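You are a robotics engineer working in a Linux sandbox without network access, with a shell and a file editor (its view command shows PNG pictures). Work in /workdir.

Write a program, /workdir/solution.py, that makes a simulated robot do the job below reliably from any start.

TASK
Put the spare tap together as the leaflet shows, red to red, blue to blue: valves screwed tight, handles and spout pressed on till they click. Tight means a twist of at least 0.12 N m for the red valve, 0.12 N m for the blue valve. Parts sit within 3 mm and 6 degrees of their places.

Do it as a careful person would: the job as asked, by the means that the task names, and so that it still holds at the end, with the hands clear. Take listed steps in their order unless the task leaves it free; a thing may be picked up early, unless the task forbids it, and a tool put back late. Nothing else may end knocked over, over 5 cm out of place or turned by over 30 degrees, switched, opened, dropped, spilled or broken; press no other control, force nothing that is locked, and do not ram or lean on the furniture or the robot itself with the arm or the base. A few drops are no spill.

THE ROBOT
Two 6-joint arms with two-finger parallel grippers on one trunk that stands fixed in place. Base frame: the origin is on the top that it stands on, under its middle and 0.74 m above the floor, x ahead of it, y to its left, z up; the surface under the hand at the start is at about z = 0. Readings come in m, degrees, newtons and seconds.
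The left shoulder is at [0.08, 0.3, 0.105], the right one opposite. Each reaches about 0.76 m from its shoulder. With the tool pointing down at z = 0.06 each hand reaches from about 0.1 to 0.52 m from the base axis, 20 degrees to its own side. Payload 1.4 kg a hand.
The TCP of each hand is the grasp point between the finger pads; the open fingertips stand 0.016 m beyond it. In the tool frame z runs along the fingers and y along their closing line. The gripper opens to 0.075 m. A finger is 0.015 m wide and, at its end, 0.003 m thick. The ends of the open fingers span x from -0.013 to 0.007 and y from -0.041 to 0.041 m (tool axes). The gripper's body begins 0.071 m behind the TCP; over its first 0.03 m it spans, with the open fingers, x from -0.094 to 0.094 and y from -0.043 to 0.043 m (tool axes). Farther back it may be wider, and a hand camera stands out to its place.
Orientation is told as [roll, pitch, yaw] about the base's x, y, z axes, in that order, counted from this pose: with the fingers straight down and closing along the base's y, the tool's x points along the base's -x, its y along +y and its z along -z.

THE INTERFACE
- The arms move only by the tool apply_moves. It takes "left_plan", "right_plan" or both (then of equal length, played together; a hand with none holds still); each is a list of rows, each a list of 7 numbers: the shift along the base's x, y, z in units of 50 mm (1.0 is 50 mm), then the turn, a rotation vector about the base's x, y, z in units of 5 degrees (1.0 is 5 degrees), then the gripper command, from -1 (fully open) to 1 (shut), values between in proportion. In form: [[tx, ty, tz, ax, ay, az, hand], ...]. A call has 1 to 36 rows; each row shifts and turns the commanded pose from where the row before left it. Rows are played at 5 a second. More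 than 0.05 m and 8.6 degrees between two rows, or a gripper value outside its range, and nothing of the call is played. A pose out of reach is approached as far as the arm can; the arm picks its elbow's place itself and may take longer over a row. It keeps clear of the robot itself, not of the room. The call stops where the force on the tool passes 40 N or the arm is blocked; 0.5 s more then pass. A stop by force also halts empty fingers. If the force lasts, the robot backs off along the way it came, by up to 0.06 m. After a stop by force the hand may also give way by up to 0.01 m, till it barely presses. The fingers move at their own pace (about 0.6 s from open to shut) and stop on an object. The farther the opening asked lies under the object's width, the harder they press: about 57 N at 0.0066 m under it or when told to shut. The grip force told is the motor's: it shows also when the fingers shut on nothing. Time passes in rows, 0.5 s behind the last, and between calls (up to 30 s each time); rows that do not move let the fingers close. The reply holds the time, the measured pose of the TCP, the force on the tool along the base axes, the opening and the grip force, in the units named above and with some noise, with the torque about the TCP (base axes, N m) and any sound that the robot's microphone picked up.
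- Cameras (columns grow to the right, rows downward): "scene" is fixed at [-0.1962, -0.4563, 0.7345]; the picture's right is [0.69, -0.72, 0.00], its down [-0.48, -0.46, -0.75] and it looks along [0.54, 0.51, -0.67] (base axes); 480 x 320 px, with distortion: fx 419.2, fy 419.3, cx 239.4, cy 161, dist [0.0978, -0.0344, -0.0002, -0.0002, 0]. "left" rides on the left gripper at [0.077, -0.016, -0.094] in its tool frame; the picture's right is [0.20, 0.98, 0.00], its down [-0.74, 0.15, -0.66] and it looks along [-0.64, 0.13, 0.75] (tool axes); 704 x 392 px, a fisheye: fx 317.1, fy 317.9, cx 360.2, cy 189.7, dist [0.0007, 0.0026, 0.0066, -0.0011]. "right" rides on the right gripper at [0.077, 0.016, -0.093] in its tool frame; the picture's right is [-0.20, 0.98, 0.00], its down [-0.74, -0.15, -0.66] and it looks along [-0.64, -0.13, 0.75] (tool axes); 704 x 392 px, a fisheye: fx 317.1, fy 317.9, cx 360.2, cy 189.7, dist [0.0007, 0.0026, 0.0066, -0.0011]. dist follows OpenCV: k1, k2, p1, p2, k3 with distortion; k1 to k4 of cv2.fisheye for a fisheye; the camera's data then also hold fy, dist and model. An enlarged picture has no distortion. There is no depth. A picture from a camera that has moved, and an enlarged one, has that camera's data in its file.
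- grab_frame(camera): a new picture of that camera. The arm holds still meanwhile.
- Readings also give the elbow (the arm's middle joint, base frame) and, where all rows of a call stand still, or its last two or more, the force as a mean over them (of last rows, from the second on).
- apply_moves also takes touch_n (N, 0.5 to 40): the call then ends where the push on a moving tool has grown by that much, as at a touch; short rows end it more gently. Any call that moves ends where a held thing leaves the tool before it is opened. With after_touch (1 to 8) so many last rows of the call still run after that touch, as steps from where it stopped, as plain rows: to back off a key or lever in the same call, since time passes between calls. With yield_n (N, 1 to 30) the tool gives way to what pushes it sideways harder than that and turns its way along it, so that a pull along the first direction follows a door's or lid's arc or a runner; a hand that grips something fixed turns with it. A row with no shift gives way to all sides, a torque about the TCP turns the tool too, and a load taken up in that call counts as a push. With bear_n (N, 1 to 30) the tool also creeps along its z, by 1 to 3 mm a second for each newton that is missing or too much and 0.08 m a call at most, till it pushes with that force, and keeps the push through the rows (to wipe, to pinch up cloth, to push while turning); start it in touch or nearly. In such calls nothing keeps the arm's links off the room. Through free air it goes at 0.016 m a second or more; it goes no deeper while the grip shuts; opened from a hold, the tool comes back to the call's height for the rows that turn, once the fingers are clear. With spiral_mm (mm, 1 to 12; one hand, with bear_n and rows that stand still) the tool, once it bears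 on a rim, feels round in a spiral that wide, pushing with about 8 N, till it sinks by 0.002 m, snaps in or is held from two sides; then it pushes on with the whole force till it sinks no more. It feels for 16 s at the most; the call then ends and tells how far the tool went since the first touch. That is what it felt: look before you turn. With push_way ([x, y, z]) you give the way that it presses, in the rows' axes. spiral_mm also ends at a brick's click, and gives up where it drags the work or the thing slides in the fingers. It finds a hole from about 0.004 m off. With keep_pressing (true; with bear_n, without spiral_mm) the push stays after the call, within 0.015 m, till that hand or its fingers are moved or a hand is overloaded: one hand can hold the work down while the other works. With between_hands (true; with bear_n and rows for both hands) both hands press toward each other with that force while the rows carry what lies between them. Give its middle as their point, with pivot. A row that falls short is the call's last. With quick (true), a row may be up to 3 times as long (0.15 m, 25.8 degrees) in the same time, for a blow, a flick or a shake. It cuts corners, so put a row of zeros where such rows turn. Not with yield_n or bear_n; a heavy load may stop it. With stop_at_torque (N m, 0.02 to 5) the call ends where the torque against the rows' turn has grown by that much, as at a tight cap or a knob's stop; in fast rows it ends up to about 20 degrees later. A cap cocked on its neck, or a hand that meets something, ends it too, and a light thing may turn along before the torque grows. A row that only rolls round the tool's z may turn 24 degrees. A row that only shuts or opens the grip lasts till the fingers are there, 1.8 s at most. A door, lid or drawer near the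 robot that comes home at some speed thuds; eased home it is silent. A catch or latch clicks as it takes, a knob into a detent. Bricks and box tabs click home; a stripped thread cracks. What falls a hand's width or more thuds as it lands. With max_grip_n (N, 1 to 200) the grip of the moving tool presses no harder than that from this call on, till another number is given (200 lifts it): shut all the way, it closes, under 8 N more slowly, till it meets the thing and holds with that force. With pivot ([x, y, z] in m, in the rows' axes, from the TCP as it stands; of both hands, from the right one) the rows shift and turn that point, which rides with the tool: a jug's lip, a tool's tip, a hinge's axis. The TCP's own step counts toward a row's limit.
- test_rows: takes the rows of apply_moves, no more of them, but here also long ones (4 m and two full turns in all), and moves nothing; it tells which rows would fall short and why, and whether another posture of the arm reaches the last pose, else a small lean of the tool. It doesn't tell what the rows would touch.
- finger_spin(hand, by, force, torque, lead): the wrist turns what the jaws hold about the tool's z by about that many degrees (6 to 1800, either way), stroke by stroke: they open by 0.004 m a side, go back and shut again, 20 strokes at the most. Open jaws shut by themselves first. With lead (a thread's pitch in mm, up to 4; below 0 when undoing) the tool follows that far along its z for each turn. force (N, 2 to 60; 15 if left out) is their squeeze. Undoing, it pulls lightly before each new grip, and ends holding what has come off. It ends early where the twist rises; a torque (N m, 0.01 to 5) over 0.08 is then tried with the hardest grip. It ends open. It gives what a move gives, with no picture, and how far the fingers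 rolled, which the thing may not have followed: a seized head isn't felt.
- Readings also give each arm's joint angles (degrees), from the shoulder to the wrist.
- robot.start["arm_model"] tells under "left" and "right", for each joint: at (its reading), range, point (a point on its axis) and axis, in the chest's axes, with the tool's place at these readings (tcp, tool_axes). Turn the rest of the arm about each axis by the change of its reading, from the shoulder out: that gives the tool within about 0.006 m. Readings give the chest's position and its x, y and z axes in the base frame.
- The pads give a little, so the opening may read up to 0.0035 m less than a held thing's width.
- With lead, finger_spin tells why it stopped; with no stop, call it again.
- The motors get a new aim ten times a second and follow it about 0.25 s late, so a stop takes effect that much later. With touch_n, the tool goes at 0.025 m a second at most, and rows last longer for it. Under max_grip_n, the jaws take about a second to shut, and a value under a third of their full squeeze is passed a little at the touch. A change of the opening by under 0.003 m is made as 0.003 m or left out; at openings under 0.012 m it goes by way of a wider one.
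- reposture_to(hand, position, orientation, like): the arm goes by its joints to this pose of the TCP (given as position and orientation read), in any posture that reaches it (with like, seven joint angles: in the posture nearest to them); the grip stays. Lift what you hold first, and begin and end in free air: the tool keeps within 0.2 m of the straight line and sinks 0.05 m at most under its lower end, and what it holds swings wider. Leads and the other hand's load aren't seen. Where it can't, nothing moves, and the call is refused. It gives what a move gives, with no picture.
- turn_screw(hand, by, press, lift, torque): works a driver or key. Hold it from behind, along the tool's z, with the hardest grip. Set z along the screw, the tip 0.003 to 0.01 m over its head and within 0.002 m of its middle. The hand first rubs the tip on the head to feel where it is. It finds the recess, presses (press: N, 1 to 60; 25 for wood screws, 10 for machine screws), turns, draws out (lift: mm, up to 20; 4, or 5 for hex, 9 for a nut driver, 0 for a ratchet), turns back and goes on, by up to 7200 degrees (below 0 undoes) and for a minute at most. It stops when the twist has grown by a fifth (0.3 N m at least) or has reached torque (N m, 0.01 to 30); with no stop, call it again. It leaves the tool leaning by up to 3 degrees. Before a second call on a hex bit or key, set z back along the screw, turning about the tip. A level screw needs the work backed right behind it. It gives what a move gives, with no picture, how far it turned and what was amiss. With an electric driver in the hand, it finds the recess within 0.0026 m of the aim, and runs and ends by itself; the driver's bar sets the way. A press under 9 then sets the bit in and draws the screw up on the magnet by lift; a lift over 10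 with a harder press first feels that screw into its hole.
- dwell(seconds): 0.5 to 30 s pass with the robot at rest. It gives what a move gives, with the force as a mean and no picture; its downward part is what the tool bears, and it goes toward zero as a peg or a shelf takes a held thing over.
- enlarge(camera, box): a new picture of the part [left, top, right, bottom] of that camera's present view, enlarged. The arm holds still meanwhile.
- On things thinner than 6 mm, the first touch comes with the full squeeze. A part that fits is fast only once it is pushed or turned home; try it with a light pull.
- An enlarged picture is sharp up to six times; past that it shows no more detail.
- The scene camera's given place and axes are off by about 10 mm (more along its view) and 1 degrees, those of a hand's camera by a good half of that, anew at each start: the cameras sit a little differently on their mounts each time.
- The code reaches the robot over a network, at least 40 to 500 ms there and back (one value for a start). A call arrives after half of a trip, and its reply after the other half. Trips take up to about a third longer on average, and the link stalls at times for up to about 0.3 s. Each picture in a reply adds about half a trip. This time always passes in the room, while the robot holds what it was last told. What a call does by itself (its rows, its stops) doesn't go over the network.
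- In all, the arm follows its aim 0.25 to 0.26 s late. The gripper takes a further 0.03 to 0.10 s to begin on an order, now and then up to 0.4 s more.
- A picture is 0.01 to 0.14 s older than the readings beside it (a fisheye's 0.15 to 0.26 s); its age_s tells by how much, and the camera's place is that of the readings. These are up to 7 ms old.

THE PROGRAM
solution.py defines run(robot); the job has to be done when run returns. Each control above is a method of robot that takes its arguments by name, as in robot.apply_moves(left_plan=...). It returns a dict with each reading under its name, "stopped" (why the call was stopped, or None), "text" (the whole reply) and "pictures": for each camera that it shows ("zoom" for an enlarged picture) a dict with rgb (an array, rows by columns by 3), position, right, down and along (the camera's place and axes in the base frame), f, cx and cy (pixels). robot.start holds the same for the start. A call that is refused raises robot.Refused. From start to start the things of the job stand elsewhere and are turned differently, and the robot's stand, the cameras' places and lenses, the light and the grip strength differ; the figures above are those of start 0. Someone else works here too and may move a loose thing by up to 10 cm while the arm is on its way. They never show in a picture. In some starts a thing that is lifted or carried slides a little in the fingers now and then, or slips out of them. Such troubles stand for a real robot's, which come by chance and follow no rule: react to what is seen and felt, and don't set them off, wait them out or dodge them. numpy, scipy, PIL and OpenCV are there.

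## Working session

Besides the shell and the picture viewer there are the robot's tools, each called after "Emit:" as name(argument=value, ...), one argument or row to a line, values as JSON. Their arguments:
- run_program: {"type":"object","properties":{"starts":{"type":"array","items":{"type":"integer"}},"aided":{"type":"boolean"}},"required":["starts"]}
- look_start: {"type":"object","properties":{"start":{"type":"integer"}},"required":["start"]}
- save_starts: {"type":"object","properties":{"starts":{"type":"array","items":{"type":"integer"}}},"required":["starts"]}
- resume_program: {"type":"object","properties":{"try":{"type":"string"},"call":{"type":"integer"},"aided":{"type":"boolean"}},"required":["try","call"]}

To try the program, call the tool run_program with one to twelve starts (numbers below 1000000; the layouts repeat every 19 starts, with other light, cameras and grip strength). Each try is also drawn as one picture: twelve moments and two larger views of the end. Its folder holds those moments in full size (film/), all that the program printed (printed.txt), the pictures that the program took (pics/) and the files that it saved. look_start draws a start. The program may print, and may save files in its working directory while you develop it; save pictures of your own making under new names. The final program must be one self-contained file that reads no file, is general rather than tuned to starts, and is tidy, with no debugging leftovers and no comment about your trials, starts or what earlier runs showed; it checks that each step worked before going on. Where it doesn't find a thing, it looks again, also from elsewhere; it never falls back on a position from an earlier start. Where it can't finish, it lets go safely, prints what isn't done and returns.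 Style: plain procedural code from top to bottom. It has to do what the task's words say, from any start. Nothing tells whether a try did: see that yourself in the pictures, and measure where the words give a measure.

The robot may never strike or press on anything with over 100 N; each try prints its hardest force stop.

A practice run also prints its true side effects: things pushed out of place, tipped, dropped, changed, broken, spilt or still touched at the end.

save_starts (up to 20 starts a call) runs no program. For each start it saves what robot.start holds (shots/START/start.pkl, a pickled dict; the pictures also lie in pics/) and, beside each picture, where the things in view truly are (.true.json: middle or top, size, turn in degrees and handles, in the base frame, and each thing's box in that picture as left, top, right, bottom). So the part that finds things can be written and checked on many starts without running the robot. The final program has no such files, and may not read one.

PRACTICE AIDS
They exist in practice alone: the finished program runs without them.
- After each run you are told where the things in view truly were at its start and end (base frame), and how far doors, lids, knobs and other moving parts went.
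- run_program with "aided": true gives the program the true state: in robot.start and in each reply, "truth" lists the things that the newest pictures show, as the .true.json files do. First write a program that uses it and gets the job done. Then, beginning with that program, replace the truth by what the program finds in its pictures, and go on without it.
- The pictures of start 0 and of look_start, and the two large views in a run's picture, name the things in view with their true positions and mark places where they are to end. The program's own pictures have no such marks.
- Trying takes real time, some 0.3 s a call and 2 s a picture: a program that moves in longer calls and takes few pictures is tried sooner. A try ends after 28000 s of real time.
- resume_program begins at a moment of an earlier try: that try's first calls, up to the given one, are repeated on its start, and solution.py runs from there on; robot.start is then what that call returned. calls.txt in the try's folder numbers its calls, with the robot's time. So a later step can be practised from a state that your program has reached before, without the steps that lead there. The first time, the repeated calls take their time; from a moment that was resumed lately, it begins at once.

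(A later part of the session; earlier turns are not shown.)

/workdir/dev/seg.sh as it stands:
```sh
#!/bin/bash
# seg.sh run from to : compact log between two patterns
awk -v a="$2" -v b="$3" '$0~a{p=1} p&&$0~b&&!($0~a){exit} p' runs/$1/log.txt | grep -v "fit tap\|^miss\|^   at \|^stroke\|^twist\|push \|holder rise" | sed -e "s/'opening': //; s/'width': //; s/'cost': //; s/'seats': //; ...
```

```bash
cd /workdir; cat src/c_vision.py | sed -n 1,210p
```

```text
# ---------------------------------------------------------------- fitting shapes to pictures

def prepare(cam, cast=None):
    """Adds log brightness and colour, the colours counted from the table's grey unless their cast is given."""
    L = np.log(cv2.GaussianBlur(cam["rgb"].astype(np.float32), (0, 0), 0.7) + 12)
    red, yellow = L[..., 0] - L[..., 1], L[..., 1] - L[..., 2]
    v, u = np.mgrid[:L.shape[0], :L.shape[1]]
    cam["blind"] = np.hypot(u - cam["c"][0], v - cam["c"][1]) > (1.09 * cam["f"][0] if cam["fisheye"] else 1e4)
    cam["hidden"] = cam["blind"]
    if cast is None:
        X = on_level(cam, np.dstack([u, v])[::6, ::6], 0)
        table = (np.abs(X[..., 0] - 0.22) < 0.26) & (np.abs(X[..., 1]) < 0.65) & (v[::6, ::6] < 0.6 * len(v))
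        grey = (np.abs(red) < 0.3) & (np.abs(yellow) < 0.25) & ~cam["blind"]
        pick = grey[::6, ::6] & (table | (table.sum() < 300))
        cast = [np.median(channel[::6, ::6][pick]) if pick.any() else 0 for channel in (red, yellow)]
    cam.update(cast=cast, red=red - cast[0], yellow=yellow - cast[1], light=L.mean(2))
    cam["features"] = np.dstack([cam["light"], 1.4 * cam["red"], 1.6 * cam["yellow"]])
    return cam


def sample(image, uv):
    uv = np.asarray(uv, np.float32)
    pts = uv.reshape(-1, 2)
    pts = np.pad(pts, ((0, -len(pts) % 512 + 512), (0, 0))).reshape(-1, 512, 2)
    out = cv2.remap(np.asarray(image, np.float32), pts, None, cv2.INTER_LINEAR, borderMode=cv2.BORDER_REPLICATE)
    return out.reshape(-1, *image.shape[2:])[:uv.size // 2].reshape(uv.shape[:-1] + image.shape[2:])


def shows(cam, uv):
    h, w = cam["hidden"].shape
    u, v = np.clip(uv[..., 0], 0, w - 1).round().astype(int), np.clip(uv[..., 1], 0, h - 1).round().astype(int)
    return (u > 2) & (u < w - 3) & (v > 2) & (v < h - 3) & ~cam["hidden"][v, u]


def hull_mask(cam, X, grow=0):
    """The pixels that the convex hull of some points covers."""
    mask = np.zeros(cam["hidden"].shape, np.uint8)
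    X = X[unit(X - cam["T"][:3, 3]) @ cam["T"][:3, 2] > 0.1]
    if len(X) > 2:
        hull = cv2.convexHull(np.clip(project(cam, X), -9000, 9000).round().astype(np.int32))
        cv2.fillConvexPoly(mask, hull, 1)
        if grow:
            cv2.polylines(mask, [hull], True, 1, 2 * int(grow) + 1)
    return mask > 0


def model_mask(cam, model, T, grow=2):
    mask = np.zeros(cam["hidden"].shape, bool)
    eye = apply(inv(T), cam["T"][:3, 3])
    for solid in model:
        X = apply(T, outline([solid], eye, 0.004)[0]) if solid["kind"] != "lathe" or len(solid["rings"]) else None
        if solid["kind"] == "lathe":
            X = apply(T, outline([{**solid, "rings": solid["profile"]}], eye, 0.003)[0])
        if solid["kind"] == "bow":
            X = X.reshape(2, -1, 3)
            for k in range(0, X.shape[1] - 1, 4):
                mask |= hull_mask(cam, X[:, k:k + 6].reshape(-1, 3), grow)
        else:
            mask |= hull_mask(cam, X, grow)
    return mask


def hand_mask(cam, tool, gap):
    tip = [(6.5, 0, 16.5), (6.5, 2.5, 16.5), (-6, 0, 17.3), (-6, 2.5, 17), (7.6, 6.5, -13), (7.6, 0, -13), (-32, 0.5, -13)]
    root = [(7.6, 6.5, -13), (7.6, 0, -13), (-32, 0.5, -13), (8, 21.5, -49), (7, 25.5, -56), (7, 25.5, -69),
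            (7, 1, -69), (-75, 2, -60), (-75, 25, -69)]
    mask = np.zeros(cam["hidden"].shape, bool)
    for s in (-1, 1):
        for points in (tip, root):
            mask |= hull_mask(cam, apply(tool, (np.array(points) * MM + [0, gap / 2, 0]) * [1, s, 1]), 3)
    for y in np.arange(-66, 66, 12):
        corners = [(x, y + d, z) for x in (8, -30) for d in (0, 12) for z in (-59, -85)]
        mask |= hull_mask(cam, apply(tool, np.array(corners) * MM), 3)
    return mask


def edges_in(cam, model, T, pixels=4):
    eye = apply(inv(T), cam["T"][:3, 3])
    X, D = outline(model, eye, pixels * norm(eye) / cam["f"][0])
    ok = shows(cam, project(cam, apply(T, X)))
    ok[ok] = in_sight(model, X[ok], eye)
    ok[ok] = in_sight(cam.get("screen", ()), apply(T, X[ok]), cam["T"][:3, 3], SIGHT_STEPS[2:])
    return X[ok], D[ok]


def with_normals(cam, T, X, D):
    uv = project(cam, apply(T, X))
    t = unit(project(cam, apply(T, X + D * 1e-4)) - uv)
    return uv, np.stack([-t[..., 1], t[..., 0]], -1)


def nearest_edges(cam, uv, n, sigma):
    """For each point, the offset along its normal to the likeliest edge, and a weight from 0 to 1."""
    reach = np.ceil(2.5 * sigma) + 2
    s = np.arange(-reach, reach + 0.01, 0.5)
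    line = uv[:, None] + n[:, None] * s[:, None]
    profile = sum(sample(cam["features"], line + k * n[:, None, ::-1] * [1, -1]) for k in (-1.2, 0, 1.2)) / 3
    G = norm(profile[:, 2:] - profile[:, :-2], axis=-1) * shows(cam, line[:, 1:-1])
    a, b, c = G[:, :-2], G[:, 1:-1], G[:, 2:]
    w = (b >= a) * (b > c) * (a > 0) * (c > 0) * b ** 2 / (b ** 2 + 0.06 ** 2) * np.exp(-0.5 * (s[2:-2] / sigma) ** 2)
    best = np.arange(len(w)), w.argmax(1)
    fine = 0.25 * (a - c) / np.minimum(a - 2 * b + c, -1e-9)
    return s[2:-2][best[1]] + np.clip(fine[best], -0.5, 0.5), w[best]


def fit(cams, model, T, spread, sigmas=(5, 3.5, 2.5, 1.5, 1.1), prior=None):
    """Moves a shape till its edges lie on those in the pictures.

    spread is how far it may shift along and turn about its own axes from the prior pose.
    Gives the pose, the share of its edges that were found, and the information matrix of the pose."""
    prior, stiff = T if prior is None else prior, 1 / np.array(spread, float) ** 2
    for sigma in sigmas:
        seen = [(cam, *edges_in(cam, model, T)) for cam in cams]
        for _ in range(3):
            H, g, weights = np.zeros((6, 6)), np.zeros(6), [np.zeros(3)]
            for cam, X, D in seen:
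                if len(X) < 3:
                    continue
                uv, n = with_normals(cam, T, X, D)
                d, w = nearest_edges(cam, uv, n, sigma)
                J = ((project(cam, apply(T @ NUDGES, X)) - uv) * n).sum(-1) / 1e-5
                H += J * w @ J.T / sigma ** 2
                g += J * w @ d / sigma ** 2
                weights.append(w)
            T = T @ twist(np.linalg.solve(H + np.diag(stiff), g - stiff * untwist(inv(prior) @ T)))
    return T, np.concatenate(weights).mean(), H


NUDGES = np.array([twist(x) for x in np.eye(6) * 1e-5])


def edge_field(cam, blur):
    """Edge directions as doubled angles, their lengths near 1 on a clear edge."""
    if ("field", blur) not in cam:
        F = cv2.GaussianBlur(cam["features"], (0, 0), blur)
        gx, gy = cv2.Sobel(F, -1, 1, 0) / 8, cv2.Sobel(F, -1, 0, 1) / 8
        xx, xy, yy = (gx * gx).sum(2), (gx * gy).sum(2), (gy * gy).sum(2)
        cam["field", blur] = np.dstack([xx - yy, 2 * xy]) / (xx + yy + (0.05 / (0.5 + blur)) ** 2)[..., None]
    return cam["field", blur]


def edge_scores(cam, uv, n, blur):
    field = sample(edge_field(cam, blur), uv)
    return (field[..., 0] * (n[..., 0] ** 2 - n[..., 1] ** 2) + field[..., 1] * 2 * n[..., 0] * n[..., 1]) * shows(cam, uv)


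def slide(cam, model, T, reach):
    """How well a shape's edges agree at best, and its pose then, turned about the camera by up to reach pixels."""
    X, D = edges_in(cam, model, T, 4)
    if len(X) < 8:
        return 0.0, T
    uv, n = with_normals(cam, T, X, D)
    steps = np.arange(-reach, reach + 1, 2.0)
    shifts = np.stack(np.meshgrid(steps, steps), -1).reshape(-1, 2)
    score = edge_scores(cam, uv + shifts[:, None], n, 1.5).mean(1) - 0.05 * (shifts ** 2).sum(1) / reach ** 2
    R = swing(*rays(cam, uv.mean(0) + np.array([[0, 0], shifts[score.argmax()]])))
    return score.max() * len(X) / (len(X) + 6), frame(cam["T"][:3, 3] - R @ cam["T"][:3, 3], R) @ T


# ---------------------------------------------------------------- finding things

GRID = np.array([-0.06, -0.86]), np.array([0.70, 0.90])


def from_above(cam, image, z, cell):
    """An image spread over the level z, zero where the camera doesn't see it, and the cells' places."""
    x, y = np.meshgrid(*(np.arange(a, b, cell) for a, b in zip(*GRID)), indexing="ij")
    X = np.dstack([x, y, 0 * x + z])
    uv = project(cam, X)
    return sample(image, uv) * (shows(cam, uv) & (unit(X - cam["T"][:3, 3])[..., 2] < -0.4)), X


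def is_wood(cam):
    return (cam["yellow"] > 0.2) & (cam["yellow"] < 0.65) & (cam["red"] > 0.1) & (cam["red"] < 0.6)


def boards(cam, half, z, count):
    """The likeliest poses of a wooden board of that size whose top is at z."""
    cell = 0.005
    wood, X = from_above(cam, is_wood(cam) * 2.0 - 1, z, cell)
    offsets = np.stack(np.meshgrid(*[np.arange(-33, 34) * cell] * 2, indexing="ij"), -1)
    yaws, scores = np.arange(-90, 90, 5) * DEG, []
    for yaw in yaws:
        out = (np.abs(offsets @ about(2, yaw)[:2, :2]) - half).max(-1)
        kernel = ((out < 0) - 0.6 * ((out > 0.004) & (out < 0.02))) / (out < 0).sum()
        scores.append(cv2.filter2D(wood + 0.4 * np.abs(wood), -1, kernel, borderType=cv2.BORDER_CONSTANT))
    scores, found = np.array(scores), []
    for _ in range(count):
        k, i, j = np.unravel_index(scores.argmax(), scores.shape)
        if scores[k, i, j] > 0.3:
            found.append(flat(*X[i, j, :2], yaws[k]))
        scores[:, norm(X - X[i, j], axis=-1) < 0.05] = 0
    return found


ANY_POSE = [0.03] * 3 + [6 * DEG] * 3


def fit_anyhow(cam, model, T, reach=24):
    T, _, _ = fit([cam], model, slide(cam, model, T, reach)[1], [0.02] * 3 + [4 * DEG] * 3, (7, 5, 3.5))
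    return fit([cam], model, T, ANY_POSE, (3.5, 2.5, 1.5, 1.1))
```

```bash
cd /workdir; dev/seg.sh 042_start41 "#448" "#870" 150 | head -150
```

```text
(no output)
```

```bash
cd /workdir; sed -n 60,217p src/d_arm.py; cat dev/hooks.py
```

```text
# ---------------------------------------------------------------- keeping clear

# Balls (x, y, z, radius in mm) that fill a finger, y from its pad, and the rest of the hand.
FINGER_BALLS = np.array([
    (4.5, 1.2, 15, 1.5), (-4.5, 1.2, 15.5, 1.5), (4.5, 2, 8, 2.2), (-3, 2, 8, 2.2), (-11, 2, 8, 2.2),
    (4, 2.5, 0, 3), (-7, 2.5, 0, 3), (-18, 2.5, 0, 3), (3, 3.5, -12, 4), (-12, 3.5, -12, 4), (-27, 3.5, -12, 4),
    (0, 6, -26, 7), (-18, 6, -26, 7), (-36, 6, -26, 7), (-3, 9, -41, 10), (-26, 9, -41, 10), (-48, 9, -41, 10),
    (-5, 12, -59, 13), (-31, 12, -59, 13), (-57, 12, -59, 13), (-83, 12, -61, 13)]) * MM
BODY_BALLS = np.array(
    [(x, y, -77, 15) for x in (-7, -44, -81) for y in (-30, 0, 30)]
    + [(-82, 0, -97, 18), (-44, 0, -100, 31), (-44, 0, -132, 33), (-44, 0, -168, 40)]) * MM
CAMERA_BALLS = np.array([(5, 3, -116, 9), (25, 6, -112, 9), (45, 10, -108, 9), (64, 13, -104, 9), (85, 17, -100, 21)]) * MM


def hand_balls(hand, gap, load=None):
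    """Balls round a hand and its load, the roomier the farther they are from the grasp point."""
    finger = FINGER_BALLS + [0, gap / 2, 0, 0]
    balls = np.vstack([finger, finger * [1, -1, 1, 1], BODY_BALLS, CAMERA_BALLS * [1, -SIDE[hand], 1, 1]])
    balls[:, 3] += 0.03 * np.maximum(-balls[:, 2], 0)
    return balls if load is None else np.vstack([balls, load])


def link_balls(shoulder, elbow, wrist, tool):
    """Balls round the upper arm, the forearm and the sway motor, which stands out along its axis."""
    t = np.linspace(0, 1, 6)[:, None]
    sway = tool[..., :3, 3] - tool[..., :3, :3] @ WRIST_TO_TCP
    motor = sway + 0.06 * unit(np.cross(sway - wrist, np.cross(elbow - shoulder, wrist - elbow)))
    upper = shoulder[..., None, :] * (1 - t) + elbow[..., None, :] * t
    fore = elbow[..., None, :] * (1 - t[1:]) + wrist[..., None, :] * t[1:]
    return (np.concatenate([upper, fore, np.stack([(wrist + motor) / 2, motor], -2)], -2),
            np.array([50, 40, 36, 36, 40, 48, 52, 48, 42, 40, 42, 38, 38]) * MM)


def block(T, half, round_by=0.0, padding=0.0):
    """An obstacle: a box, rounded about its z and padded all over; with no half width it is a cylinder."""
    return inv(T), np.array(half, float), round_by, padding, T[:3, 3], norm(half) + round_by + padding


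def drum(T, radius, bottom, top):
    return block(T @ frame([0, 0, (bottom + top) / 2 * MM]), (0, 0, (top - bottom) / 2 * MM), radius * MM)


def rod(a, b, radius):
    return block(frame((a + b) / 2, swing(UP, b - a + 1e-6)), (0, 0, norm(b - a) / 2), 0.0, radius)


def room_to(blocks, X, radii):
    """The smallest distance from balls to the obstacles, for each leading index of X; 0.1 stands for far."""
    room = np.full(X.shape[:-2], 0.1)
    low, high = X.reshape(-1, 3).min(0), X.reshape(-1, 3).max(0)
    for to_local, half, round_by, padding, centre, size in blocks:
        if norm(centre - np.clip(centre, low, high)) > size + 0.08:
            continue
        d = np.abs(X @ to_local[:3, :3].T + to_local[:3, 3]) - half
        x, y, z = d[..., 0], d[..., 1], d[..., 2]
        r = np.sqrt(np.maximum(x, 0) ** 2 + np.maximum(y, 0) ** 2) + np.minimum(np.maximum(x, y), 0) - round_by
        d = np.sqrt(np.maximum(r, 0) ** 2 + np.maximum(z, 0) ** 2) + np.minimum(np.maximum(r, z), 0)
        room = np.minimum(room, (d - radii).min(-1) - padding)
    return room


def clearance(arm, q, balls, blocks, at_table=False):
    """How far a hand and its arm are from the obstacles and the table; at_table lets the fingers come down to it."""
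    hand = arm["hand"]
    shoulder, elbow, wrist, T = chain(hand, q + deflection(hand, arm["errors"], q, 0))
    X = apply(T @ twist(arm["errors"][11:]), balls[:, :3])
    links, radii = link_balls(shoulder, elbow, wrist, T)
    room = np.minimum(room_to(blocks, X, balls[:, 3]), room_to(blocks, links[..., 2:, :], radii[2:]))
    room = np.minimum(room, links[..., -1, 2] - radii[-1])
    far = balls[:, 2] < -0.035
    heights = X[..., 2] - balls[:, 3]
    room = np.minimum(room, heights[..., far].min(-1) if at_table else 0.55 * heights.min(-1))
    big = balls[:, 3] > 0.012
    own = np.concatenate([links[..., :7, :], shoulder[..., None, :] * [1, 1, 0.4]], -2)
    gaps = norm(X[..., big, None, :] - own[..., None, :, :], axis=-1) - balls[big, 3, None] - np.r_[0.062, radii[1:7], 0.062]
    gaps = gaps.min((-1, -2))
    return np.minimum(room, np.where(gaps > 0.01, 1.0, gaps - 0.002))


def between(q0, q1, step=3 * DEG):
    return np.linspace(q0, q1, int(np.abs(q1 - q0).max() / step) + 2)


CHANCE = np.random.default_rng(0)


def find_path(arm, q0, q1, balls, blocks, margin=0.025):
    """Postures to pass through from q0 to q1: straight if that is clear, else by two growing trees."""
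    hand, ends = arm["hand"], np.array([q0, q1])
    places = forward(hand, ends)[:, :3, 3]
    at_ends = clearance(arm, ends, balls, blocks)
    at_ends = np.minimum(0.75 * at_ends, at_ends - 0.002)

    def clear(a, b):
        q = between(a, b)
        away = norm(forward(hand, q)[:, None, :3, 3] - places, axis=-1)
        return (clearance(arm, q, balls, blocks) > np.minimum((at_ends + 0.12 * away).min(1), margin)).all()

    if clear(q0, q1):
        return [q0, q1]
    trees = [[[q0]], [[q1]]]
    for tree, T in zip(trees, forward(hand, ends)):
        for q in inverse(hand, np.array([way(T, distance) for way in (raised, backed) for distance in (0.04, 0.1)])):
            if joint_room(q) > 0 and clear(tree[0][0], q):
                tree.append(tree[0] + [q])
    for trial in range(700):
        spread = min(0.15 + trial / 400, 0.8) * np.array([0.6, 1, 1, 1.2, 1, 1])
        aim = q0 + (q1 - q0) * CHANCE.random() + CHANCE.normal(size=6) * spread - np.array([0, 0.7, 0.5, 0, 0, 0]) * spread
        aim = within_limits(aim)
        reached = []
        for tree in trees:
            branch = min(tree, key=lambda b: norm(b[-1] - aim))
            for part in (1, 0.3, 0.1):
                q = branch[-1] + (aim - branch[-1]) * part
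                if clear(branch[-1], q):
                    tree.append(branch + [q])
                    if part == 1:
                        reached.append(tree[-1])
                    break
        if len(reached) == 2:
            return shortened(hand, reached[0] + reached[1][-2::-1], clear)
    raise Trouble(f"no clear way for the {hand} arm")


def shortened(hand, path, clear):
    """Cuts a path's corners and pulls it taut, as far as it stays clear."""
    def length(q):
        return norm(np.diff(q, axis=0), axis=1).sum() + 8 * norm(np.diff(forward(hand, q)[:, :3, 3], axis=0), axis=1).sum()

    short = [path[0]]
    while len(path) > 1:
        k = next(k for k in range(len(path) - 1, 0, -1) if k == 1 or clear(path[0], path[k]))
        short += [(path[0] + path[k]) / 2, path[k]]
        path = path[k:]
    for k in CHANCE.integers(1, len(short) - 1, 600):
        a, old, b = short[k - 1:k + 2]
        new = within_limits(old + ((a + b) / 2 - old) * CHANCE.random() + CHANCE.normal(size=6) * 0.1 * CHANCE.random())
        if length(np.array([a, new, b])) < length(np.array([a, old, b])) - 0.002 and clear(a, new) and clear(new, b):
            short[k] = new
    return short


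def rows_through(frames, grip, pace):
    """Rows for apply_moves that lead through a close sequence of tool frames; pace is a share of the top speed, for all steps or each."""
    cost = np.array([max(norm(b[:3, 3] - a[:3, 3]) / 0.045, norm(rvec(b[:3, :3] @ a[:3, :3].T)) / (8.2 * DEG)) + 1e-6
                     for a, b in zip(frames[:-1], frames[1:])]) / pace
    total = np.r_[0, np.cumsum(cost)]
    rows, last = [], frames[0]
    for s in np.linspace(0, total[-1], int(np.ceil(total[-1])) + 1)[1:]:
        k = min(np.searchsorted(total, s), len(cost)) - 1
        a, b, t = frames[k], frames[k + 1], (s - total[k]) / cost[k]
        T = frame(a[:3, 3] + t * (b[:3, 3] - a[:3, 3]), rot(t * rvec(b[:3, :3] @ a[:3, :3].T)) @ a[:3, :3])
        rows.append([*((T[:3, 3] - last[:3, 3]) / 0.05), *(rvec(T[:3, :3] @ last[:3, :3].T) / (5 * DEG)), grip])
        last = T
    return [[float(v) for v in row] for row in rows]


# ---- development hooks
import pickle,time,os
np.set_printoptions(precision=2,suppress=True,linewidth=200)
SC=np.array([1e3]*3+[1/DEG]*3); DEV={'n':0,'k':0,'cams':[],'t':0,'states':{}}
_call=call
def call(job,control,**a):
    DEV['job']=job
    r=_call(job,control,**a); DEV['n']+=1; DEV['t']=r.get('time',DEV['t']); DEV['last']=r
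    if r.get('truth'): DEV['truth']=r['truth']
    if control not in('grab_frame','enlarge'):
        txt=' '.join(l for l in r['text'].split('\n') if 'stops so far' not in l and not l.startswith(('left_','right_','chest','time','left joints allow','right joints allow'))).replace('; the commanded pose is now the measured one','')
        if txt.strip() or 'bear_n' in a:
            h=a.get('hand') or ('left' if 'left_plan' in a else 'right')
            dbg('   #%d %s %s F %s gap %s | %s'%(DEV['n'],h,{k:v for k,v in a.items() if not k.endswith('_plan') and k!='push_way'},r.get(h+'_wrist_force'),r.get(h+'_finger_gap'),txt[:400]))
    return r
LOG=open('log.txt','w') if __name__!='solution' else None
_print=print
def dbg(*a):
    _print(*a,file=LOG,flush=True) if LOG else _print(*a)
def print(*a):
    _print('#%d'%DEV['n'],*a); LOG and dbg('!!',*a)
np.set_printoptions(legacy='1.25')
def model_name(m):
    return next((n for n in('TAP','VALVE','SHROUD','HANDLE','SPOUT','HOLDER') if globals()[n] is m),'other').lower()
def show(cam,model,T,quality,T0,axes):
    im=cam['rgb'][:,:,::-1].copy(); n=model_name(model)
    im=np.clip(im*(110/max(np.median(im),40))**.6,0,255).astype(np.uint8)
    X,D=edges_in(cam,model,T,4)
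    for u in project(cam,apply(T,X)): cv2.circle(im,(int(round(u[0])),int(round(u[1]))),0,(0,255,0),-1)
    DEV['k']+=1; cv2.imwrite('d%03d_%03d_%s.jpg'%(DEV['k'],DEV['n'],n),im,[cv2.IMWRITE_JPEG_QUALITY,93])
    dbg('   d%03d fit %s q=%.2f n=%d moved'%(DEV['k'],n,quality if np.ndim(quality)==0 else -1,len(X)),(untwist(inv(axes)@T@inv(T0)@axes)*SC).round(1))
    DEV['cams'].append(dict(name=n,k=DEV['k'],T=T,T0=T0,axes=axes,q=quality,cam={k:cam[k] for k in('rgb','f','c','fisheye','dist','hand','q','slack','gap','T','tool','cast','screen') if k in cam}))
def mark(job,tag,**extra):
    """saves the state so that resume_program can go on from here"""
    dbg('== mark',tag,'call',DEV['n'],'t',DEV['t'])
    pickle.dump(({k:v for k,v in job.items() if k!='robot'},extra,DEV['n']),open('state_%s.pkl'%tag,'wb'))
def restore(robot,blob):
    import base64,zlib
    job,extra,n=pickle.loads(zlib.decompress(base64.b64decode(blob))); job['robot']=robot; DEV['n']=n; note_readings(job,robot.start); DEV['job']=job
    return job,extra
def dev_save():
    job=DEV['job']; pickle.dump(({k:v for k,v in job.items() if k!='robot'},DEV['cams'][-150:]),open('dev.pkl','wb'))
_run=run
def run(robot):
    try: _run(robot)
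    finally: dev_save()
def truly(name):
    return next(((np.round(np.array(t['centre'])*1e3).tolist(),t['yaw'],t['tilt']) for t in DEV.get('truth',[]) if t['name']==name),None)
```

```bash
cd /workdir; grep -v "fit tap\|^   at \|^stroke\|^twist\|push \|holder rise" runs/042_start41/log.txt | sed -e "s/'opening': //; s/'width': //; s/'cost': //; s/'seats': //; s/'hand': //; s/'score': //" -E -e 's/([0-9]\.[0-9]{2})[0-9]+/\1/g; s/ +/ /g; s/ moved//; s/ fit//' | cut -c1-130 | awk '/!! spout: the left arm was stopped/{exit} {print}' | grep -v "other q\|^ step\|holder q" | head -190
```

```text
toppled [0.58]
 d002 spout q=0.49 n=250 [ 0. 0. -0. -0. -0. -0.]
likeliest spout [0.49 0.49 0.49 0.49 0.46 0.38 0.34 0.34 0.33 0.33] [ 313.4 -361.06 8.89] [ 0.14 0.99 -0.03]
spout {0.04, 0.01, 0.13, False, 0.5, 'right', 'to_seat': False} [0. 1. 0.] [ 0.36 -0.56 0.01]
 d003 spout q=0.47 n=212 [-6.6 5.2 -8.3 0.7 1. -2.1]
 d004 spout q=0.46 n=313 [ 0.6 -1.3 -0.9 0.6 1.1 -0.2]
 d005 spout q=0.43 n=315 [-1.9 -3.6 -4.3 0.7 2.1 -1.3]
 d006 spout q=0.48 n=212 [-3.1 -2.1 -2.4 0.5 3.9 -1.3]
 d007 spout q=0.48 n=291 [-0.1 0.6 5.5 -2.8 1.9 -1. ]
gap 0.01 0.01 [0.6 0.4 1.7]
 d008 spout q=0.54 n=183 [-2.8 -1.4 -1.8 0.4 1.9 -4.1]
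 d009 spout q=0.47 n=249 [0.1 0.1 0.4 0.3 0.2 0.6]
slide -13.54 -10.24 [ 0.92 0.11 8.69 -1.67 3.48 -83.96] 29.37
 d011 spout q=0.54 n=179 [ 0.1 -1.7 -4.2 -1.6 0.3 -2.1]
 d012 spout q=0.50 n=246 [-0.5 1.7 4.4 1.1 -0.7 2.1]
 out 0.0 [-0.96 0.77 11.61] lean 0.59 drag -27.89
 d014 spout q=0.52 n=187 [ 0.1 -1.4 -4.7 -1.5 0.4 -2.5]
 d015 spout q=0.49 n=257 [-0.4 1. 4.9 1.9 -0.5 3.2]
 out 6.0 [-0.81 0.71 17.03] lean -0.65 drag -26.03
 d017 spout q=0.52 n=201 [-0.7 1.3 -1. -0.5 -0.3 0.4]
 d018 spout q=0.52 n=268 [-0.4 -0.2 2.8 2.1 -0.3 3.9]
 out 11.99 [-0.32 -0.83 24.4 ] lean -0.14 drag -27.13
 d020 spout q=0.55 n=193 [-0.2 -0.9 -0.3 0.3 -0.2 0.3]
 d021 spout q=0.53 n=259 [ 0.2 0.7 0.2 -0.3 0.2 -0.1]
 out 18.0 [-1.64 -1.21 30. ] lean -0.42 drag -26.59
 d023 spout q=0.58 n=193 [ 0.3 -0. -1.4 -1.3 0.2 -2.3]
 d024 spout q=0.54 n=263 [ 0.1 -0.1 0.7 0.4 0. 0.7]
 d025 spout q=0.40 n=203 [-2. -2.4 -2.5 1.1 -1.9 3.2]
 d026 spout q=0.39 n=278 [-1.3 -1.5 0.9 -0.3 -1.6 5.2]
 #508 right {'bear_n': 2} F [0.2, 0.6, 0.2] gap 0.01 | 
put down [-1.86 3.88 0. 0.07 0.09 -0.14]
toppled [0.83]
 d027 spout q=0.40 n=193 [-6.4 3.4 -1.8 0.9 0.2 2.3]
 d028 spout q=0.40 n=193 [-6.4 3.4 -1.8 0.9 0.2 2.3]
 d029 spout q=0.40 n=193 [-6.3 3.4 -1.8 1.3 0.6 2.3]
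 d030 spout q=0.59 n=391 [ 7.4 -3. -2. -3.3 1.9 1.2]
spout {0.04, 0.01, 1.0, True, 0.74, 'right', 'to_seat': True} [ 0.77 0. -0.64] [ 0.29 -0.11 0.08]
 d032 spout q=0.63 n=231 [-1.3 0.9 0.6 -0.8 -0.6 -0. ]
 d033 spout q=0.65 n=291 [ 1. 0.2 0.8 -0.3 -0.1 -0.2]
 d034 spout q=0.59 n=238 [-1. -0.9 -0.4 -0.1 -0. -0.2]
 d035 spout q=0.67 n=288 [ 0.6 0.1 0.4 -0. 0. -0.1]
gap 0.01 0.01 [-0.4 -0.1 0.9]
 d036 spout q=0.59 n=162 [-0.7 -0.6 2.2 -0.2 1.8 0.2]
 d037 spout q=0.49 n=193 [-0.9 -0.7 -0.3 0.4 0.6 0.3]
== mark over_spout call 532 t 1116.5
onlooker [0.37, 0.61]
 d039 spout q=0.60 n=169 [-0.6 -2.5 -4.5 -1.9 -0.7 -0. ]
 d040 spout q=0.56 n=202 [ 0.7 0.4 1.6 0.9 -0.3 -0.2]
 d042 spout q=0.60 n=156 [-2.1 2.5 4.4 1.8 -1.8 -0.5]
 d043 spout q=0.55 n=337 [-2.3 3.6 3.5 1.1 -2. -1. ]
 d044 spout q=0.55 n=168 [-2.3 3.6 3.5 1.1 -2. -1. ]
miss [ 0.16 11.48 7.25 2.98 -2.14 -0.9 ]
 d046 spout q=0.60 n=163 [-0. -1.6 -2. 0.7 -0.3 0.7]
 d047 spout q=0.64 n=193 [ 0.3 0.1 0.2 0.1 -0.1 -0. ]
 d049 spout q=0.63 n=165 [ 1.7 -1. 0.6 0.9 0. -0.3]
 d050 spout q=0.59 n=346 [ 1. -1.1 0.2 -0.4 0.3 -0.8]
 d051 spout q=0.59 n=162 [ 1. -1.1 0.2 -0.4 0.3 -0.8]
miss [ 2.06 -1.18 -0.91 -0.07 -0.02 -0.39]
 d053 spout q=0.59 n=164 [ 0.1 0.9 -0.4 -0.1 -0.5 0.8]
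 d054 spout q=0.64 n=192 [ 0.5 0.8 0.1 -0.5 -0. -0.1]
 d056 spout q=0.63 n=165 [ 0.8 -1.6 3. 1.1 0.1 -0.3]
 d057 spout q=0.58 n=347 [ 0.2 -0.8 2.4 0.7 0.2 -0.2]
 d058 spout q=0.58 n=172 [ 0.2 -0.8 2.4 0.7 0.2 -0.2]
miss [-0.92 1.01 -0.46 0.7 0.1 0.61]
 d060 spout q=0.61 n=163 [ 1.3 -0.1 -2.6 0.3 0.7 0.3]
 d061 spout q=0.65 n=193 [ 0.4 0.5 0.1 -0.3 0. -0. ]
 d063 spout q=0.63 n=166 [ 1.8 -1.1 1.5 1.3 0.4 -0.2]
 d064 spout q=0.57 n=347 [ 1. -1. 0.9 -0.4 0.6 -0.7]
 d065 spout q=0.57 n=165 [ 1. -1. 0.9 -0.4 0.6 -0.7]
miss [ 1.17 -0.34 -0.05 -0.7 0.04 -0.58]
 d067 spout q=0.60 n=164 [ 0.1 1.3 -1. -0.2 -0.4 0.8]
 d068 spout q=0.65 n=193 [ 0.5 0.8 0.1 -0.6 -0. -0.1]
 d070 spout q=0.62 n=164 [ 1.3 -1. 0.6 0.8 0.4 -0.1]
 d071 spout q=0.60 n=347 [ 0.6 -0.9 0.3 -0.1 0.6 -0.6]
 d072 spout q=0.60 n=164 [ 0.6 -0.9 0.3 -0.1 0.6 -0.6]
miss [ 0.32 -0.25 0.54 0.12 -0.22 0.02]
== mark lined_lying call 564 t 1147.0
 #573 right {'bear_n': 4} F [-0.5, -1.1, 3.0] gap 0.01 | 
 d074 spout q=0.60 n=165 [-0.4 -0. -3.1 -1.2 -1.2 1.2]
 d075 spout q=0.62 n=198 [ 0.8 1.1 2.5 0.7 0.2 -0.2]
 d077 spout q=0.68 n=161 [ 0.6 -1.4 2.2 0.6 -0.6 -0.4]
 d078 spout q=0.59 n=345 [-0.4 -0.5 1.6 0.1 -0.1 -0.5]
 d079 spout q=0.59 n=172 [-0.4 -0.5 1.6 0.1 -0.1 -0.5]
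socket [-0.47 -0.24 2.5 -0.16 -0.17 0.63]
toppled [0.48]
 d081 spout q=0.59 n=158 [-3.1 0.7 -0.9 0.6 -1. 0.9]
 d082 spout q=0.59 n=158 [-3.1 0.7 -0.9 0.6 -1. 0.9]
 d083 spout q=0.59 n=158 [-3.1 0.6 -1.1 0.7 -1.1 0.9]
 d084 spout q=0.64 n=401 [ 0. 0.6 -0.9 1.1 -1.2 0.4]
spout {0.04, 0.01, 0.12, True, 1.87, 'right', 'to_seat': True} [ 0.34 0. -0.94] [ 0.29 -0.11 0.08]
 d085 spout q=0.62 n=221 [-0. -0.9 1. -1.7 0.3 -0.5]
 d086 spout q=0.63 n=260 [-0.1 -0.3 0. -0. -0.4 -0.1]
 d087 spout q=0.62 n=263 [ 0.7 -0.6 -0.3 0. -0.6 0. ]
 d088 spout q=0.58 n=228 [-0.2 -0.4 -0. 0.1 -0.6 -0.2]
gap 0.01 0.01 [-1.2 -0.2 0.8]
 d089 spout q=0.37 n=225 [-5.7 -1.5 -7.2 0.8 2.5 -1.1]
 d090 spout q=0.34 n=189 [-0.1 0.6 -2.7 0.1 0.1 -1.1]
 d091 spout q=0.36 n=188 [ 1. -0.1 -7.2 -2. -0.2 -0.9]
== mark over_spout call 601 t 1207.5
 d093 spout q=0.33 n=229 [-4.4 2.6 -4. -1.5 0.4 1.5]
 d094 spout q=0.29 n=213 [ 0.6 1.4 -0.9 0.2 1.3 -0.4]
!! spout: the spout sits awry in the fingers
 d095 spout q=0.33 n=235 [-4.9 0.6 -5.5 -0.8 2.7 -1.1]
 d096 spout q=0.26 n=206 [-0.4 0.3 3.2 0.7 0.5 -0.2]
 #607 right {'bear_n': 2} F [-1.0, 0.0, -1.4] gap 0.01 | 
put down [ 0. 0.71 11.48 0.34 -0.4 0.22]
toppled [0.48]
 d098 spout q=0.33 n=158 [-3.6 -0.4 -3. -2. -1.1 0.2]
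 d099 spout q=0.33 n=158 [-3.6 -0.4 -3. -2. -1.1 0.2]
 d100 spout q=0.34 n=158 [-3.6 -0.9 -3.1 -2.6 -1.3 0.4]
 d102 spout q=0.68 n=287 [ 0. 0. 0. 0. 0. -0.]
likeliest spout [0.68 0.67 0.67 0.61 0.56 0.49 0.46 0.43 0.29 0.29] [246.17 -55.95 63.55] [-0.63 0.4 -0.67]
spout {0.04, 0.01, 1.0, False, 0.5, 'right', 'to_seat': False} [-0.87 0. 0.5 ] [ 0.36 -0.56 0.01]
 d103 spout q=0.48 n=472 [-0.2 1.6 -1.1 -0.9 1.3 -1.1]
 d104 spout q=0.47 n=684 [ 0.4 -1.2 2.4 0.8 0.9 -0.4]
 d105 spout q=0.48 n=591 [ 1.1 -0.6 -1.3 -0.6 -0.3 -0.2]
 d106 spout q=0.47 n=813 [-0.8 -0.9 -0.4 1.2 -0.6 0.2]
gap 0.01 0.01 [-0.5 0.4 1.7]
 d107 spout q=0.48 n=647 [-0.5 0.7 6. 0.9 -0.1 1.1]
 d108 spout q=0.44 n=798 [-0.2 1.4 3.5 -0.1 0.6 -0.3]
 d109 spout q=0.43 n=769 [ 1.9 1.3 5. -0.1 -0.1 0. ]
 d110 spout q=0.41 n=682 [-1.4 -2.4 -6.8 1.1 0.4 -0.3]
 d111 spout q=0.44 n=791 [-0.4 1.1 3.8 -0.5 0.1 -0.7]
 d112 spout q=0.43 n=808 [-1.6 0.2 -2.6 0.4 -0.4 -0.3]
 #642 right {'bear_n': 2} F [-0.2, 1.9, 0.6] gap 0.01 | 
put down [-0.57 1.93 0.17 0.11 0.34 0.08]
toppled [0.7]
 d113 spout q=0.53 n=209 [-0.7 -6.2 -9.8 -0.9 2.2 -1.4]
 d114 spout q=0.53 n=209 [-0.7 -6.2 -9.8 -0.9 2.2 -1.4]
 d115 spout q=0.53 n=207 [ -0.6 -6.3 -10.2 -0.5 2.9 -1.5]
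 d116 spout q=0.53 n=381 [-0.5 0.2 0.6 0. 1.3 -0.1]
 d117 spout q=0.58 n=389 [-1. -0.3 -4.2 -1.1 -0.4 -0.9]
spout {0.04, 0.01, 1.0, True, 0.65, 'right', 'to_seat': True} [ 0.82 0. -0.57] [ 0.29 -0.11 0.08]
 d118 spout q=0.58 n=261 [-2.3 0.1 0.3 -1. -0.4 -0.2]
 d119 spout q=0.62 n=310 [ 0.6 0.1 0.9 -0.4 -0.2 0.1]
 d120 spout q=0.59 n=282 [-0.1 0.4 -0.4 0.2 0.1 0. ]
 d121 spout q=0.61 n=293 [ 0.9 0.1 0.7 -0. -0.5 -0.1]
gap 0.01 0.01 [ 0. 1.2 -0.5]
 d122 spout q=0.55 n=223 [-2.2 -0.5 1.3 1.4 1. 0.3]
 d123 spout q=0.52 n=219 [-0.2 0.2 0.5 0.7 0.3 0.1]
== mark over_spout call 664 t 1349.6
onlooker [-10.15, -0.33]
 d125 spout q=0.56 n=226 [-3. -2.5 -2.3 -0.4 -0.1 0.1]
 d126 spout q=0.53 n=220 [ 2. 1.2 1. -0.2 -0.5 -0.6]
 d128 spout q=0.58 n=146 [-0.4 -0.8 -1. 0.8 0.5 -2.1]
 d129 spout q=0.49 n=283 [ 2.2 1.5 -1.1 1.9 -0.1 -1. ]
 d130 spout q=0.49 n=231 [ 2.2 1.5 -1.1 1.9 -0.1 -1. ]
miss [ 1.62 8.15 0.46 1.98 0.39 -1.13]
 d132 spout q=0.56 n=219 [ 2.9 2.8 0.8 -0.4 0.9 0.1]
 d133 spout q=0.56 n=221 [ 0.3 0.4 0.1 -0.1 0.1 -0. ]
 d135 spout q=0.56 n=133 [-0. -3. -1. 0.5 0.3 -1. ]
 d136 spout q=0.50 n=274 [ 3.1 -0.8 -1.3 1.4 -0.3 0.4]
 d137 spout q=0.50 n=228 [ 3.1 -0.8 -1.3 1.4 -0.3 0.4]
miss [ 1.83 0.82 -1.31 0.19 -0.49 0.66]
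 d139 spout q=0.57 n=216 [ 2.5 2.1 0.1 -0.3 1. -0.4]
 d140 spout q=0.57 n=222 [-0.2 0.5 0.8 0.7 0.6 0. ]
 d142 spout q=0.56 n=135 [-1.3 -3.6 -0.4 0.6 0.7 -1.1]
 d143 spout q=0.46 n=280 [ 0.2 -2.8 -0.1 1. 0.7 -0. ]
 d144 spout q=0.46 n=231 [ 0.2 -2.8 -0.1 1. 0.7 -0. ]
miss [-2.19 -2. 1.58 -0.84 1.02 -0.38]
 d146 spout q=0.56 n=219 [ 3.6 0.5 -0.2 -0.6 0.9 0. ]
 d147 spout q=0.55 n=219 [ 0.2 0.4 0.1 -0.1 0.2 -0. ]
 d149 spout q=0.60 n=136 [-0.4 -2.2 0.6 0.5 0. -0.8]
 d150 spout q=0.50 n=272 [ 2.6 0. -0.1 1.3 -0.7 0.3]
 d151 spout q=0.50 n=227 [ 2.6 0. -0.1 1.3 -0.7 0.3]
miss [ 3.03 2.36 -0.45 0.81 -1.28 0.58]
 d153 spout q=0.57 n=214 [ 2. 1.4 -1.2 -0.3 0.5 -0.5]
 d154 spout q=0.58 n=223 [-0.6 0.4 0.9 0.9 0.8 0.2]
 d156 spout q=0.55 n=130 [-1. -3.6 0. 0.7 0.8 -1.1]
 d157 spout q=0.46 n=276 [ 2.2 -1.5 0.2 1.6 0.4 0.7]
 d158 spout q=0.46 n=231 [ 2.2 -1.5 0.2 1.6 0.4 0.7]
miss [-1.07 -1. 0.65 0.15 0.76 0.44]
 d160 spout q=0.56 n=220 [ 1.1 1.1 -2.2 -0.8 1.5 0.2]
 d161 spout q=0.57 n=225 [ 1.1 0.7 1. 0.4 -0. -0.4]
 d163 spout q=0.54 n=132 [ 0.5 -1.6 -0.1 0.5 0.5 -1.4]
 d164 spout q=0.48 n=277 [ 2.3 -0.2 -0.1 1.3 0.3 -0.2]
 d165 spout q=0.48 n=230 [ 2.3 -0.2 -0.1 1.3 0.3 -0.2]
miss [-0.21 -0.54 -1.09 -0.05 -0.39 -0.58]
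== mark lined_lying call 702 t 1386.0
 #711 right {'bear_n': 4} F [-3.9, 2.0, 3.6] gap 0.01 | 
 d167 spout q=0.58 n=223 [ 2.8 2.4 -0.3 -0.7 -0.2 -0.5]
 d168 spout q=0.58 n=231 [-1.1 0.3 0.4 0.5 0.6 0.6]
 d170 spout q=0.55 n=118 [ 2. -0.8 0.8 0.7 1. -0.5]
 d171 spout q=0.52 n=262 [ 1.7 -0.3 0.9 1.4 1.3 -0.1]
 d172 spout q=0.52 n=235 [ 1.7 -0.3 0.9 1.4 1.3 -0.1]
socket [ 0.72 -0.35 2.98 -0.08 -0.64 -0.26]
toppled []
 d174 spout q=0.65 n=158 [-2.1 4.9 -0.9 -1.2 2.2 5. ]
 d175 spout q=0.65 n=158 [-2.1 4.9 -0.9 -1.2 2.2 5. ]
 d176 spout q=0.65 n=158 [-2.1 4.9 -1. -1.3 2.3 5.2]
```

```bash
cd /workdir; ls runs/042_start41/d{089,223,238,239}_*; python3 dev/sheet.py v/a.jpg 2 700 runs/042_start41/d{089,223,238,239}_*; grep -n "def find_spout" -A28 src/f_find.py; grep -v "fit tap\|^   at \|^stroke\|^twist\|push \|holder rise" runs/042_start41/log.txt | sed -e "s/'opening': //; s/'width': //; s/'cost': //; s/'seats': //; s/'hand': //; s/'score': //" -E -e 's/([0-9]\.[0-9]{2})[0-9]+/\1/g; s/ +/ /g; s/ moved//; s/ fit//' | cut -c1-130 | awk '/d176 /{p=1} /!! spout: the left arm was stopped/{exit} p{print}' | grep -v "other q\|^ step\|holder q" | head -100
```

```text
runs/042_start41/d089_599_spout.jpg
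runs/042_start41/d223_825_spout.jpg
runs/042_start41/d238_851_spout.jpg
runs/042_start41/d239_852_spout.jpg
229:def find_spout(cams, holder):
230-    """The spout that sticks in the hole at one end of its holder; where that has toppled, the outlet hangs down to the table."""
231-    poses = (flipped(holder)[:, None] @ SPOUT_HOLE @ turns(10)).reshape(-1, 4, 4)
232-    outlets = apply(poses, SPOUT_LINE[-1:])[:, 0, 2]
233-    poses = poses[(outlets > 0) & (outlets < outlets[outlets > 0].min() + 0.035)]
234-    cams = [{**cam, "screen": placed(HOLDER[:1], holder) * (not stands(holder))} for cam in cams if in_view(cam, HOLDER, holder) > 0.4]
235-    scores = [sum(slide(cam, SPOUT, T, 6 if stands(holder) else 12)[0] ** 2 for cam in cams) for T in poses]
236-    fits = [fit(cams, SPOUT, T, [0.005, 0.005, 0.002, 2 * DEG, 2 * DEG, 8 * DEG], (5, 3.5, 2.5)) for T in poses[np.argsort(scores)[-10:]]]
237-    return max(fits, key=lambda found: found[1])[:2]
238-
239-
240-def fixtures(job):
241-    """Obstacles for the tap, the holder and the other job's kit."""
242-    things, blocks = job["things"], [block(job["tap"], TAP_BOARD)]
243-    if "holder" in things:
244-        blocks.append(block(things["holder"] @ HOLDER[0]["T"], HOLDER[0]["half"], 0.0, 0.008 * (not stands(things["holder"]))))
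245-    if "kit" in things:
246-        blocks += [block(things["kit"] @ flat(*at), half) for at, half in KIT]
247-    return blocks
248-
249-
250-KIT = [((0, 0), (0.075, 0.035, 0.027)), ((-0.04, 0), (0.012, 0.012, 0.063)), ((-0.13, 0), (0.016, 0.016, 0.023)),
251-       ((0.027, -0.032, 60 * DEG), (0.046, 0.013, 0.17)), ((0.05, 0.375), (0.21, 0.3, 0.105)), ((0.25, 0.26), (0.12, 0.3, 0.27))]
252-
253-
 d176 spout q=0.65 n=158 [-2.1 4.9 -1. -1.3 2.3 5.2]
 d177 spout q=0.61 n=423 [ 0.9 0.6 -0.3 -0.6 -0.5 0.5]
spout {0.04, 0.01, 0.3, True, 1.07, 'right', 'to_seat': False} [ 0.5 0. -0.87] [ 0.29 -0.11 0.09]
!! spout: the right arm didn't get where it should
 #729 right {} F [-0.5, 0.2, -1.1] gap 0.04 | right hand out of reach, approached as far as the arm can: row 18 (row 18: joint 4 a
toppled []
 d179 spout q=0.64 n=155 [ 6.6 -3. 1.7 -0.9 0.2 -6.7]
 d180 spout q=0.64 n=155 [ 6.6 -3. 1.7 -0.9 0.2 -6.7]
 d181 spout q=0.64 n=155 [ 6.7 -3. 1.6 -1. 0.2 -6.7]
 d182 spout q=0.58 n=374 [ 0.1 0.8 -0.1 -0. -0.2 0.4]
spout {0.04, 0.01, 1.0, True, 0.95, 'right', 'to_seat': True} [ 0.71 0. -0.71] [ 0.29 -0.11 0.08]
 d183 spout q=0.56 n=219 [-1.5 -0.7 0.9 1.4 -0.5 -0.1]
 d184 spout q=0.58 n=277 [-0.1 0. -0.2 -0.3 0.1 0.1]
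 d185 spout q=0.57 n=222 [ 1. -1.2 -1. -0.1 -0. -0.4]
 d186 spout q=0.62 n=266 [-0.6 -0.5 1.1 0.2 -0.1 0.1]
gap 0.01 0.01 [0.2 0. 1.1]
 d187 spout q=0.59 n=159 [ 0.4 -0. 0.6 -1.9 0.3 -0.3]
 d188 spout q=0.57 n=189 [ 0.3 -0.2 0. 0.1 -0.3 -0.1]
== mark over_spout call 754 t 1534.5
 d190 spout q=0.56 n=170 [-1.2 -3.7 -1.5 1.4 1. -0.3]
 d191 spout q=0.53 n=202 [-0.9 -0.4 0.5 0.8 -0. 0.7]
miss [-0.05 -1.09 7.67 -0.38 1.83 0.6 ]
 d193 spout q=0.56 n=176 [-0.6 -2.4 -3.4 -0.3 -0.3 0.1]
 d194 spout q=0.52 n=204 [0.5 1.8 3.2 0.5 0.2 0. ]
miss [-1.65 -0.89 0.32 0.42 -0.74 0.2 ]
 d196 spout q=0.56 n=173 [-0.7 -1.7 -3.9 -1.1 -0.2 0.1]
 d197 spout q=0.53 n=205 [ 0.7 1.5 3.9 1.1 0.3 -0.2]
miss [ 1.85 2.2 1.02 -1.57 1.27 -0.34]
 d199 spout q=0.56 n=175 [-0.5 -1.9 -3.8 -0.8 -0.3 0.1]
 d200 spout q=0.51 n=204 [ 0.5 2. 3.6 0.6 0.3 -0.1]
miss [-1.62 -2.25 -1.98 1.42 -1.79 0.39]
 d202 spout q=0.55 n=175 [-0.6 -1.6 -3.6 -0.8 -0.3 0.1]
 d203 spout q=0.54 n=204 [ 0.6 1.5 3.8 0.9 0.3 -0.1]
miss [ 0.99 2.54 2.06 -0.97 0.84 -0.47]
 d205 spout q=0.59 n=161 [-0.1 2.9 1.9 -0.3 1.4 -0.1]
 d206 spout q=0.56 n=191 [ 0.6 0.4 0.7 0.4 0. -0.6]
miss [-5.27 -3.2 0.72 -0.73 -0.76 -0.22]
!! spout: the spout can't be lined up with its place
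 d207 spout q=0.60 n=160 [-0.3 -0.1 -1.1 -1. -0.2 0.6]
 d208 spout q=0.54 n=189 [ 0.7 0.3 0.1 -0.2 -0.6 -0.3]
 #791 right {'bear_n': 2} F [-0.4, 0.3, -0.3] gap 0.01 | 
 #792 right {'bear_n': 4, 'spiral_mm': 6} F [-1.0, 1.1, -1.3] gap 0.01 | the right tool went since the first touch: [0.01, -0.00, 
put down [-16.31 15.19 -34.29 6.73 1.65 2.8 ]
toppled [0.68]
 d210 spout q=0.29 n=162 [-7.1 2. -2. 1.3 -2.3 -0.5]
 d211 spout q=0.29 n=162 [-7.1 2. -2. 1.3 -2.3 -0.5]
 d212 spout q=0.30 n=164 [-7.4 3.7 -2.2 4.6 -3. -3.6]
 d214 spout q=0.66 n=204 [-0. -0. 0. -0. 0. -0.]
likeliest spout [0.66 0.66 0.66 0.65 0.51 0.51 0.5 0.5 0.35 0.35] [256.78 -96.66 41.33] [-0.37 0.84 -0.39]
spout {0.04, 0.01, 1.15, True, -2.29, 'left', 'to_seat': True} [ 0.87 0. -0.5 ] [ 0.29 -0.11 0.08]
 d215 spout q=0.63 n=225 [-3.1 0.2 2.4 0.5 0.7 -0. ]
 d216 spout q=0.59 n=307 [-0.3 0.3 0.4 -0.2 -0.1 0.1]
 d217 spout q=0.65 n=248 [ 1.5 0.8 -0.9 0.2 -0.1 0.1]
 d218 spout q=0.61 n=299 [-0.2 0.2 0.3 -0. -0.1 -0. ]
gap 0.01 0.01 [-13.5 -3.1 9.2]
 d219 spout q=0.41 n=201 [-5.2 -3. -4.3 -1.2 -0.9 -0.7]
 d220 spout q=0.34 n=244 [-4. -3. 2.7 1. -0.3 1.8]
 d221 spout q=0.34 n=208 [-1.4 -0.7 -5.2 0.3 -2. -0.3]
== mark over_spout call 824 t 1676.5
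onlooker [-10.22, -10.38]
 d223 spout q=0.31 n=210 [ 3.7 2.4 0.2 2.8 -2. -1.9]
!! spout: the spout sits awry in the fingers
 d224 spout q=0.35 n=216 [ 0.5 2.1 -1.1 0.9 -0.4 0.5]
 d225 spout q=0.27 n=254 [-1.6 -1.4 -4.2 -2.3 0. 0.7]
 #830 left {'bear_n': 2} F [-0.1, 0.7, -1.5] gap 0.01 | 
put down [-0.67 3.72 2.04 -1.47 0.33 0.47]
toppled []
 d226 spout q=0.58 n=183 [ 1.3 11.2 -8. -1.8 -0.5 -2. ]
 d227 spout q=0.58 n=183 [ 1.3 11.2 -8. -1.8 -0.5 -2. ]
 d228 spout q=0.59 n=183 [ 1.3 11.3 -8.4 -2.1 -0.7 -2. ]
 d229 spout q=0.57 n=363 [-0.1 -0.9 2. -1.2 0.3 -0.1]
 d230 spout q=0.57 n=363 [ 0.5 -0.2 -6.7 -1.4 0.5 -0.1]
spout {0.04, 0.01, 1.15, True, 0.57, 'left', 'to_seat': True} [ 0.82 0. -0.57] [ 0.29 -0.11 0.08]
 d231 spout q=0.58 n=216 [-2.4 3.2 -1. 1.9 -0.8 0.7]
 d232 spout q=0.53 n=275 [ 0.2 -0.1 -0. -0.5 -0.1 0.1]
 d233 spout q=0.56 n=253 [-0.5 -1.7 -0.2 -1.2 0.4 -0.2]
 d234 spout q=0.54 n=262 [ 0.1 0.1 0.7 0.4 -0.3 -0.2]
gap 0.01 0.01 [0.1 0. 1.2]
 d235 spout q=0.56 n=183 [-1.5 0.8 0.8 -0.7 0.6 0.7]
 d236 spout q=0.53 n=145 [-0.2 0. -0.3 -0.3 0.1 0.1]
== mark over_spout call 850 t 1735.3
onlooker [-10.69, -11.01]
 d238 spout q=0.39 n=172 [ 0.3 0.9 3.1 1.7 -2.5 2.6]
 d239 spout q=0.31 n=144 [ 1.6 0.5 0.7 1.3 -0.9 -0.6]
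!! spout: the spout sits awry in the fingers
 d240 spout q=0.34 n=189 [-5.4 3.2 0.6 2. 1. -2.3]
 d241 spout q=0.32 n=182 [ 4.4 2.7 1.5 -0. -1.8 -2. ]
 #857 left {'bear_n': 2} F [0.0, -1.2, 1.2] gap 0.01 | 
put down [-1.35 7.36 1.67 -1.75 0.02 -0.15]
toppled []
 d242 spout q=0.56 n=200 [11. -8.1 -6.5 -2. -0.7 -1.7]
 d243 spout q=0.56 n=200 [11. -8.1 -6.5 -2. -0.7 -1.7]
 d244 spout q=0.56 n=201 [11.1 -8.1 -6.6 -2.3 -0.5 -1.7]
 d245 spout q=0.55 n=391 [-0.2 -0.7 0.9 -1.4 0.1 -0.2]
 d246 spout q=0.55 n=392 [ 0.6 -0.4 -6.3 -1.7 0.7 -0.3]
spout {0.04, 0.01, 1.15, True, 0.57, 'left', 'to_seat': True} [ 0.87 0. -0.5 ] [ 0.29 -0.11 0.08]
 d247 spout q=0.55 n=239 [-2.8 2.8 -1.3 1.4 -1. 0.5]
 d248 spout q=0.54 n=313 [ 0.1 -0.3 0.7 0.7 -0.4 -0. ]
 d249 spout q=0.56 n=258 [-0.4 -1.5 -1. -1.9 0.1 0.1]
 d250 spout q=0.45 n=314 [-0. -0.1 0. -0.1 -0.1 0.3]
```

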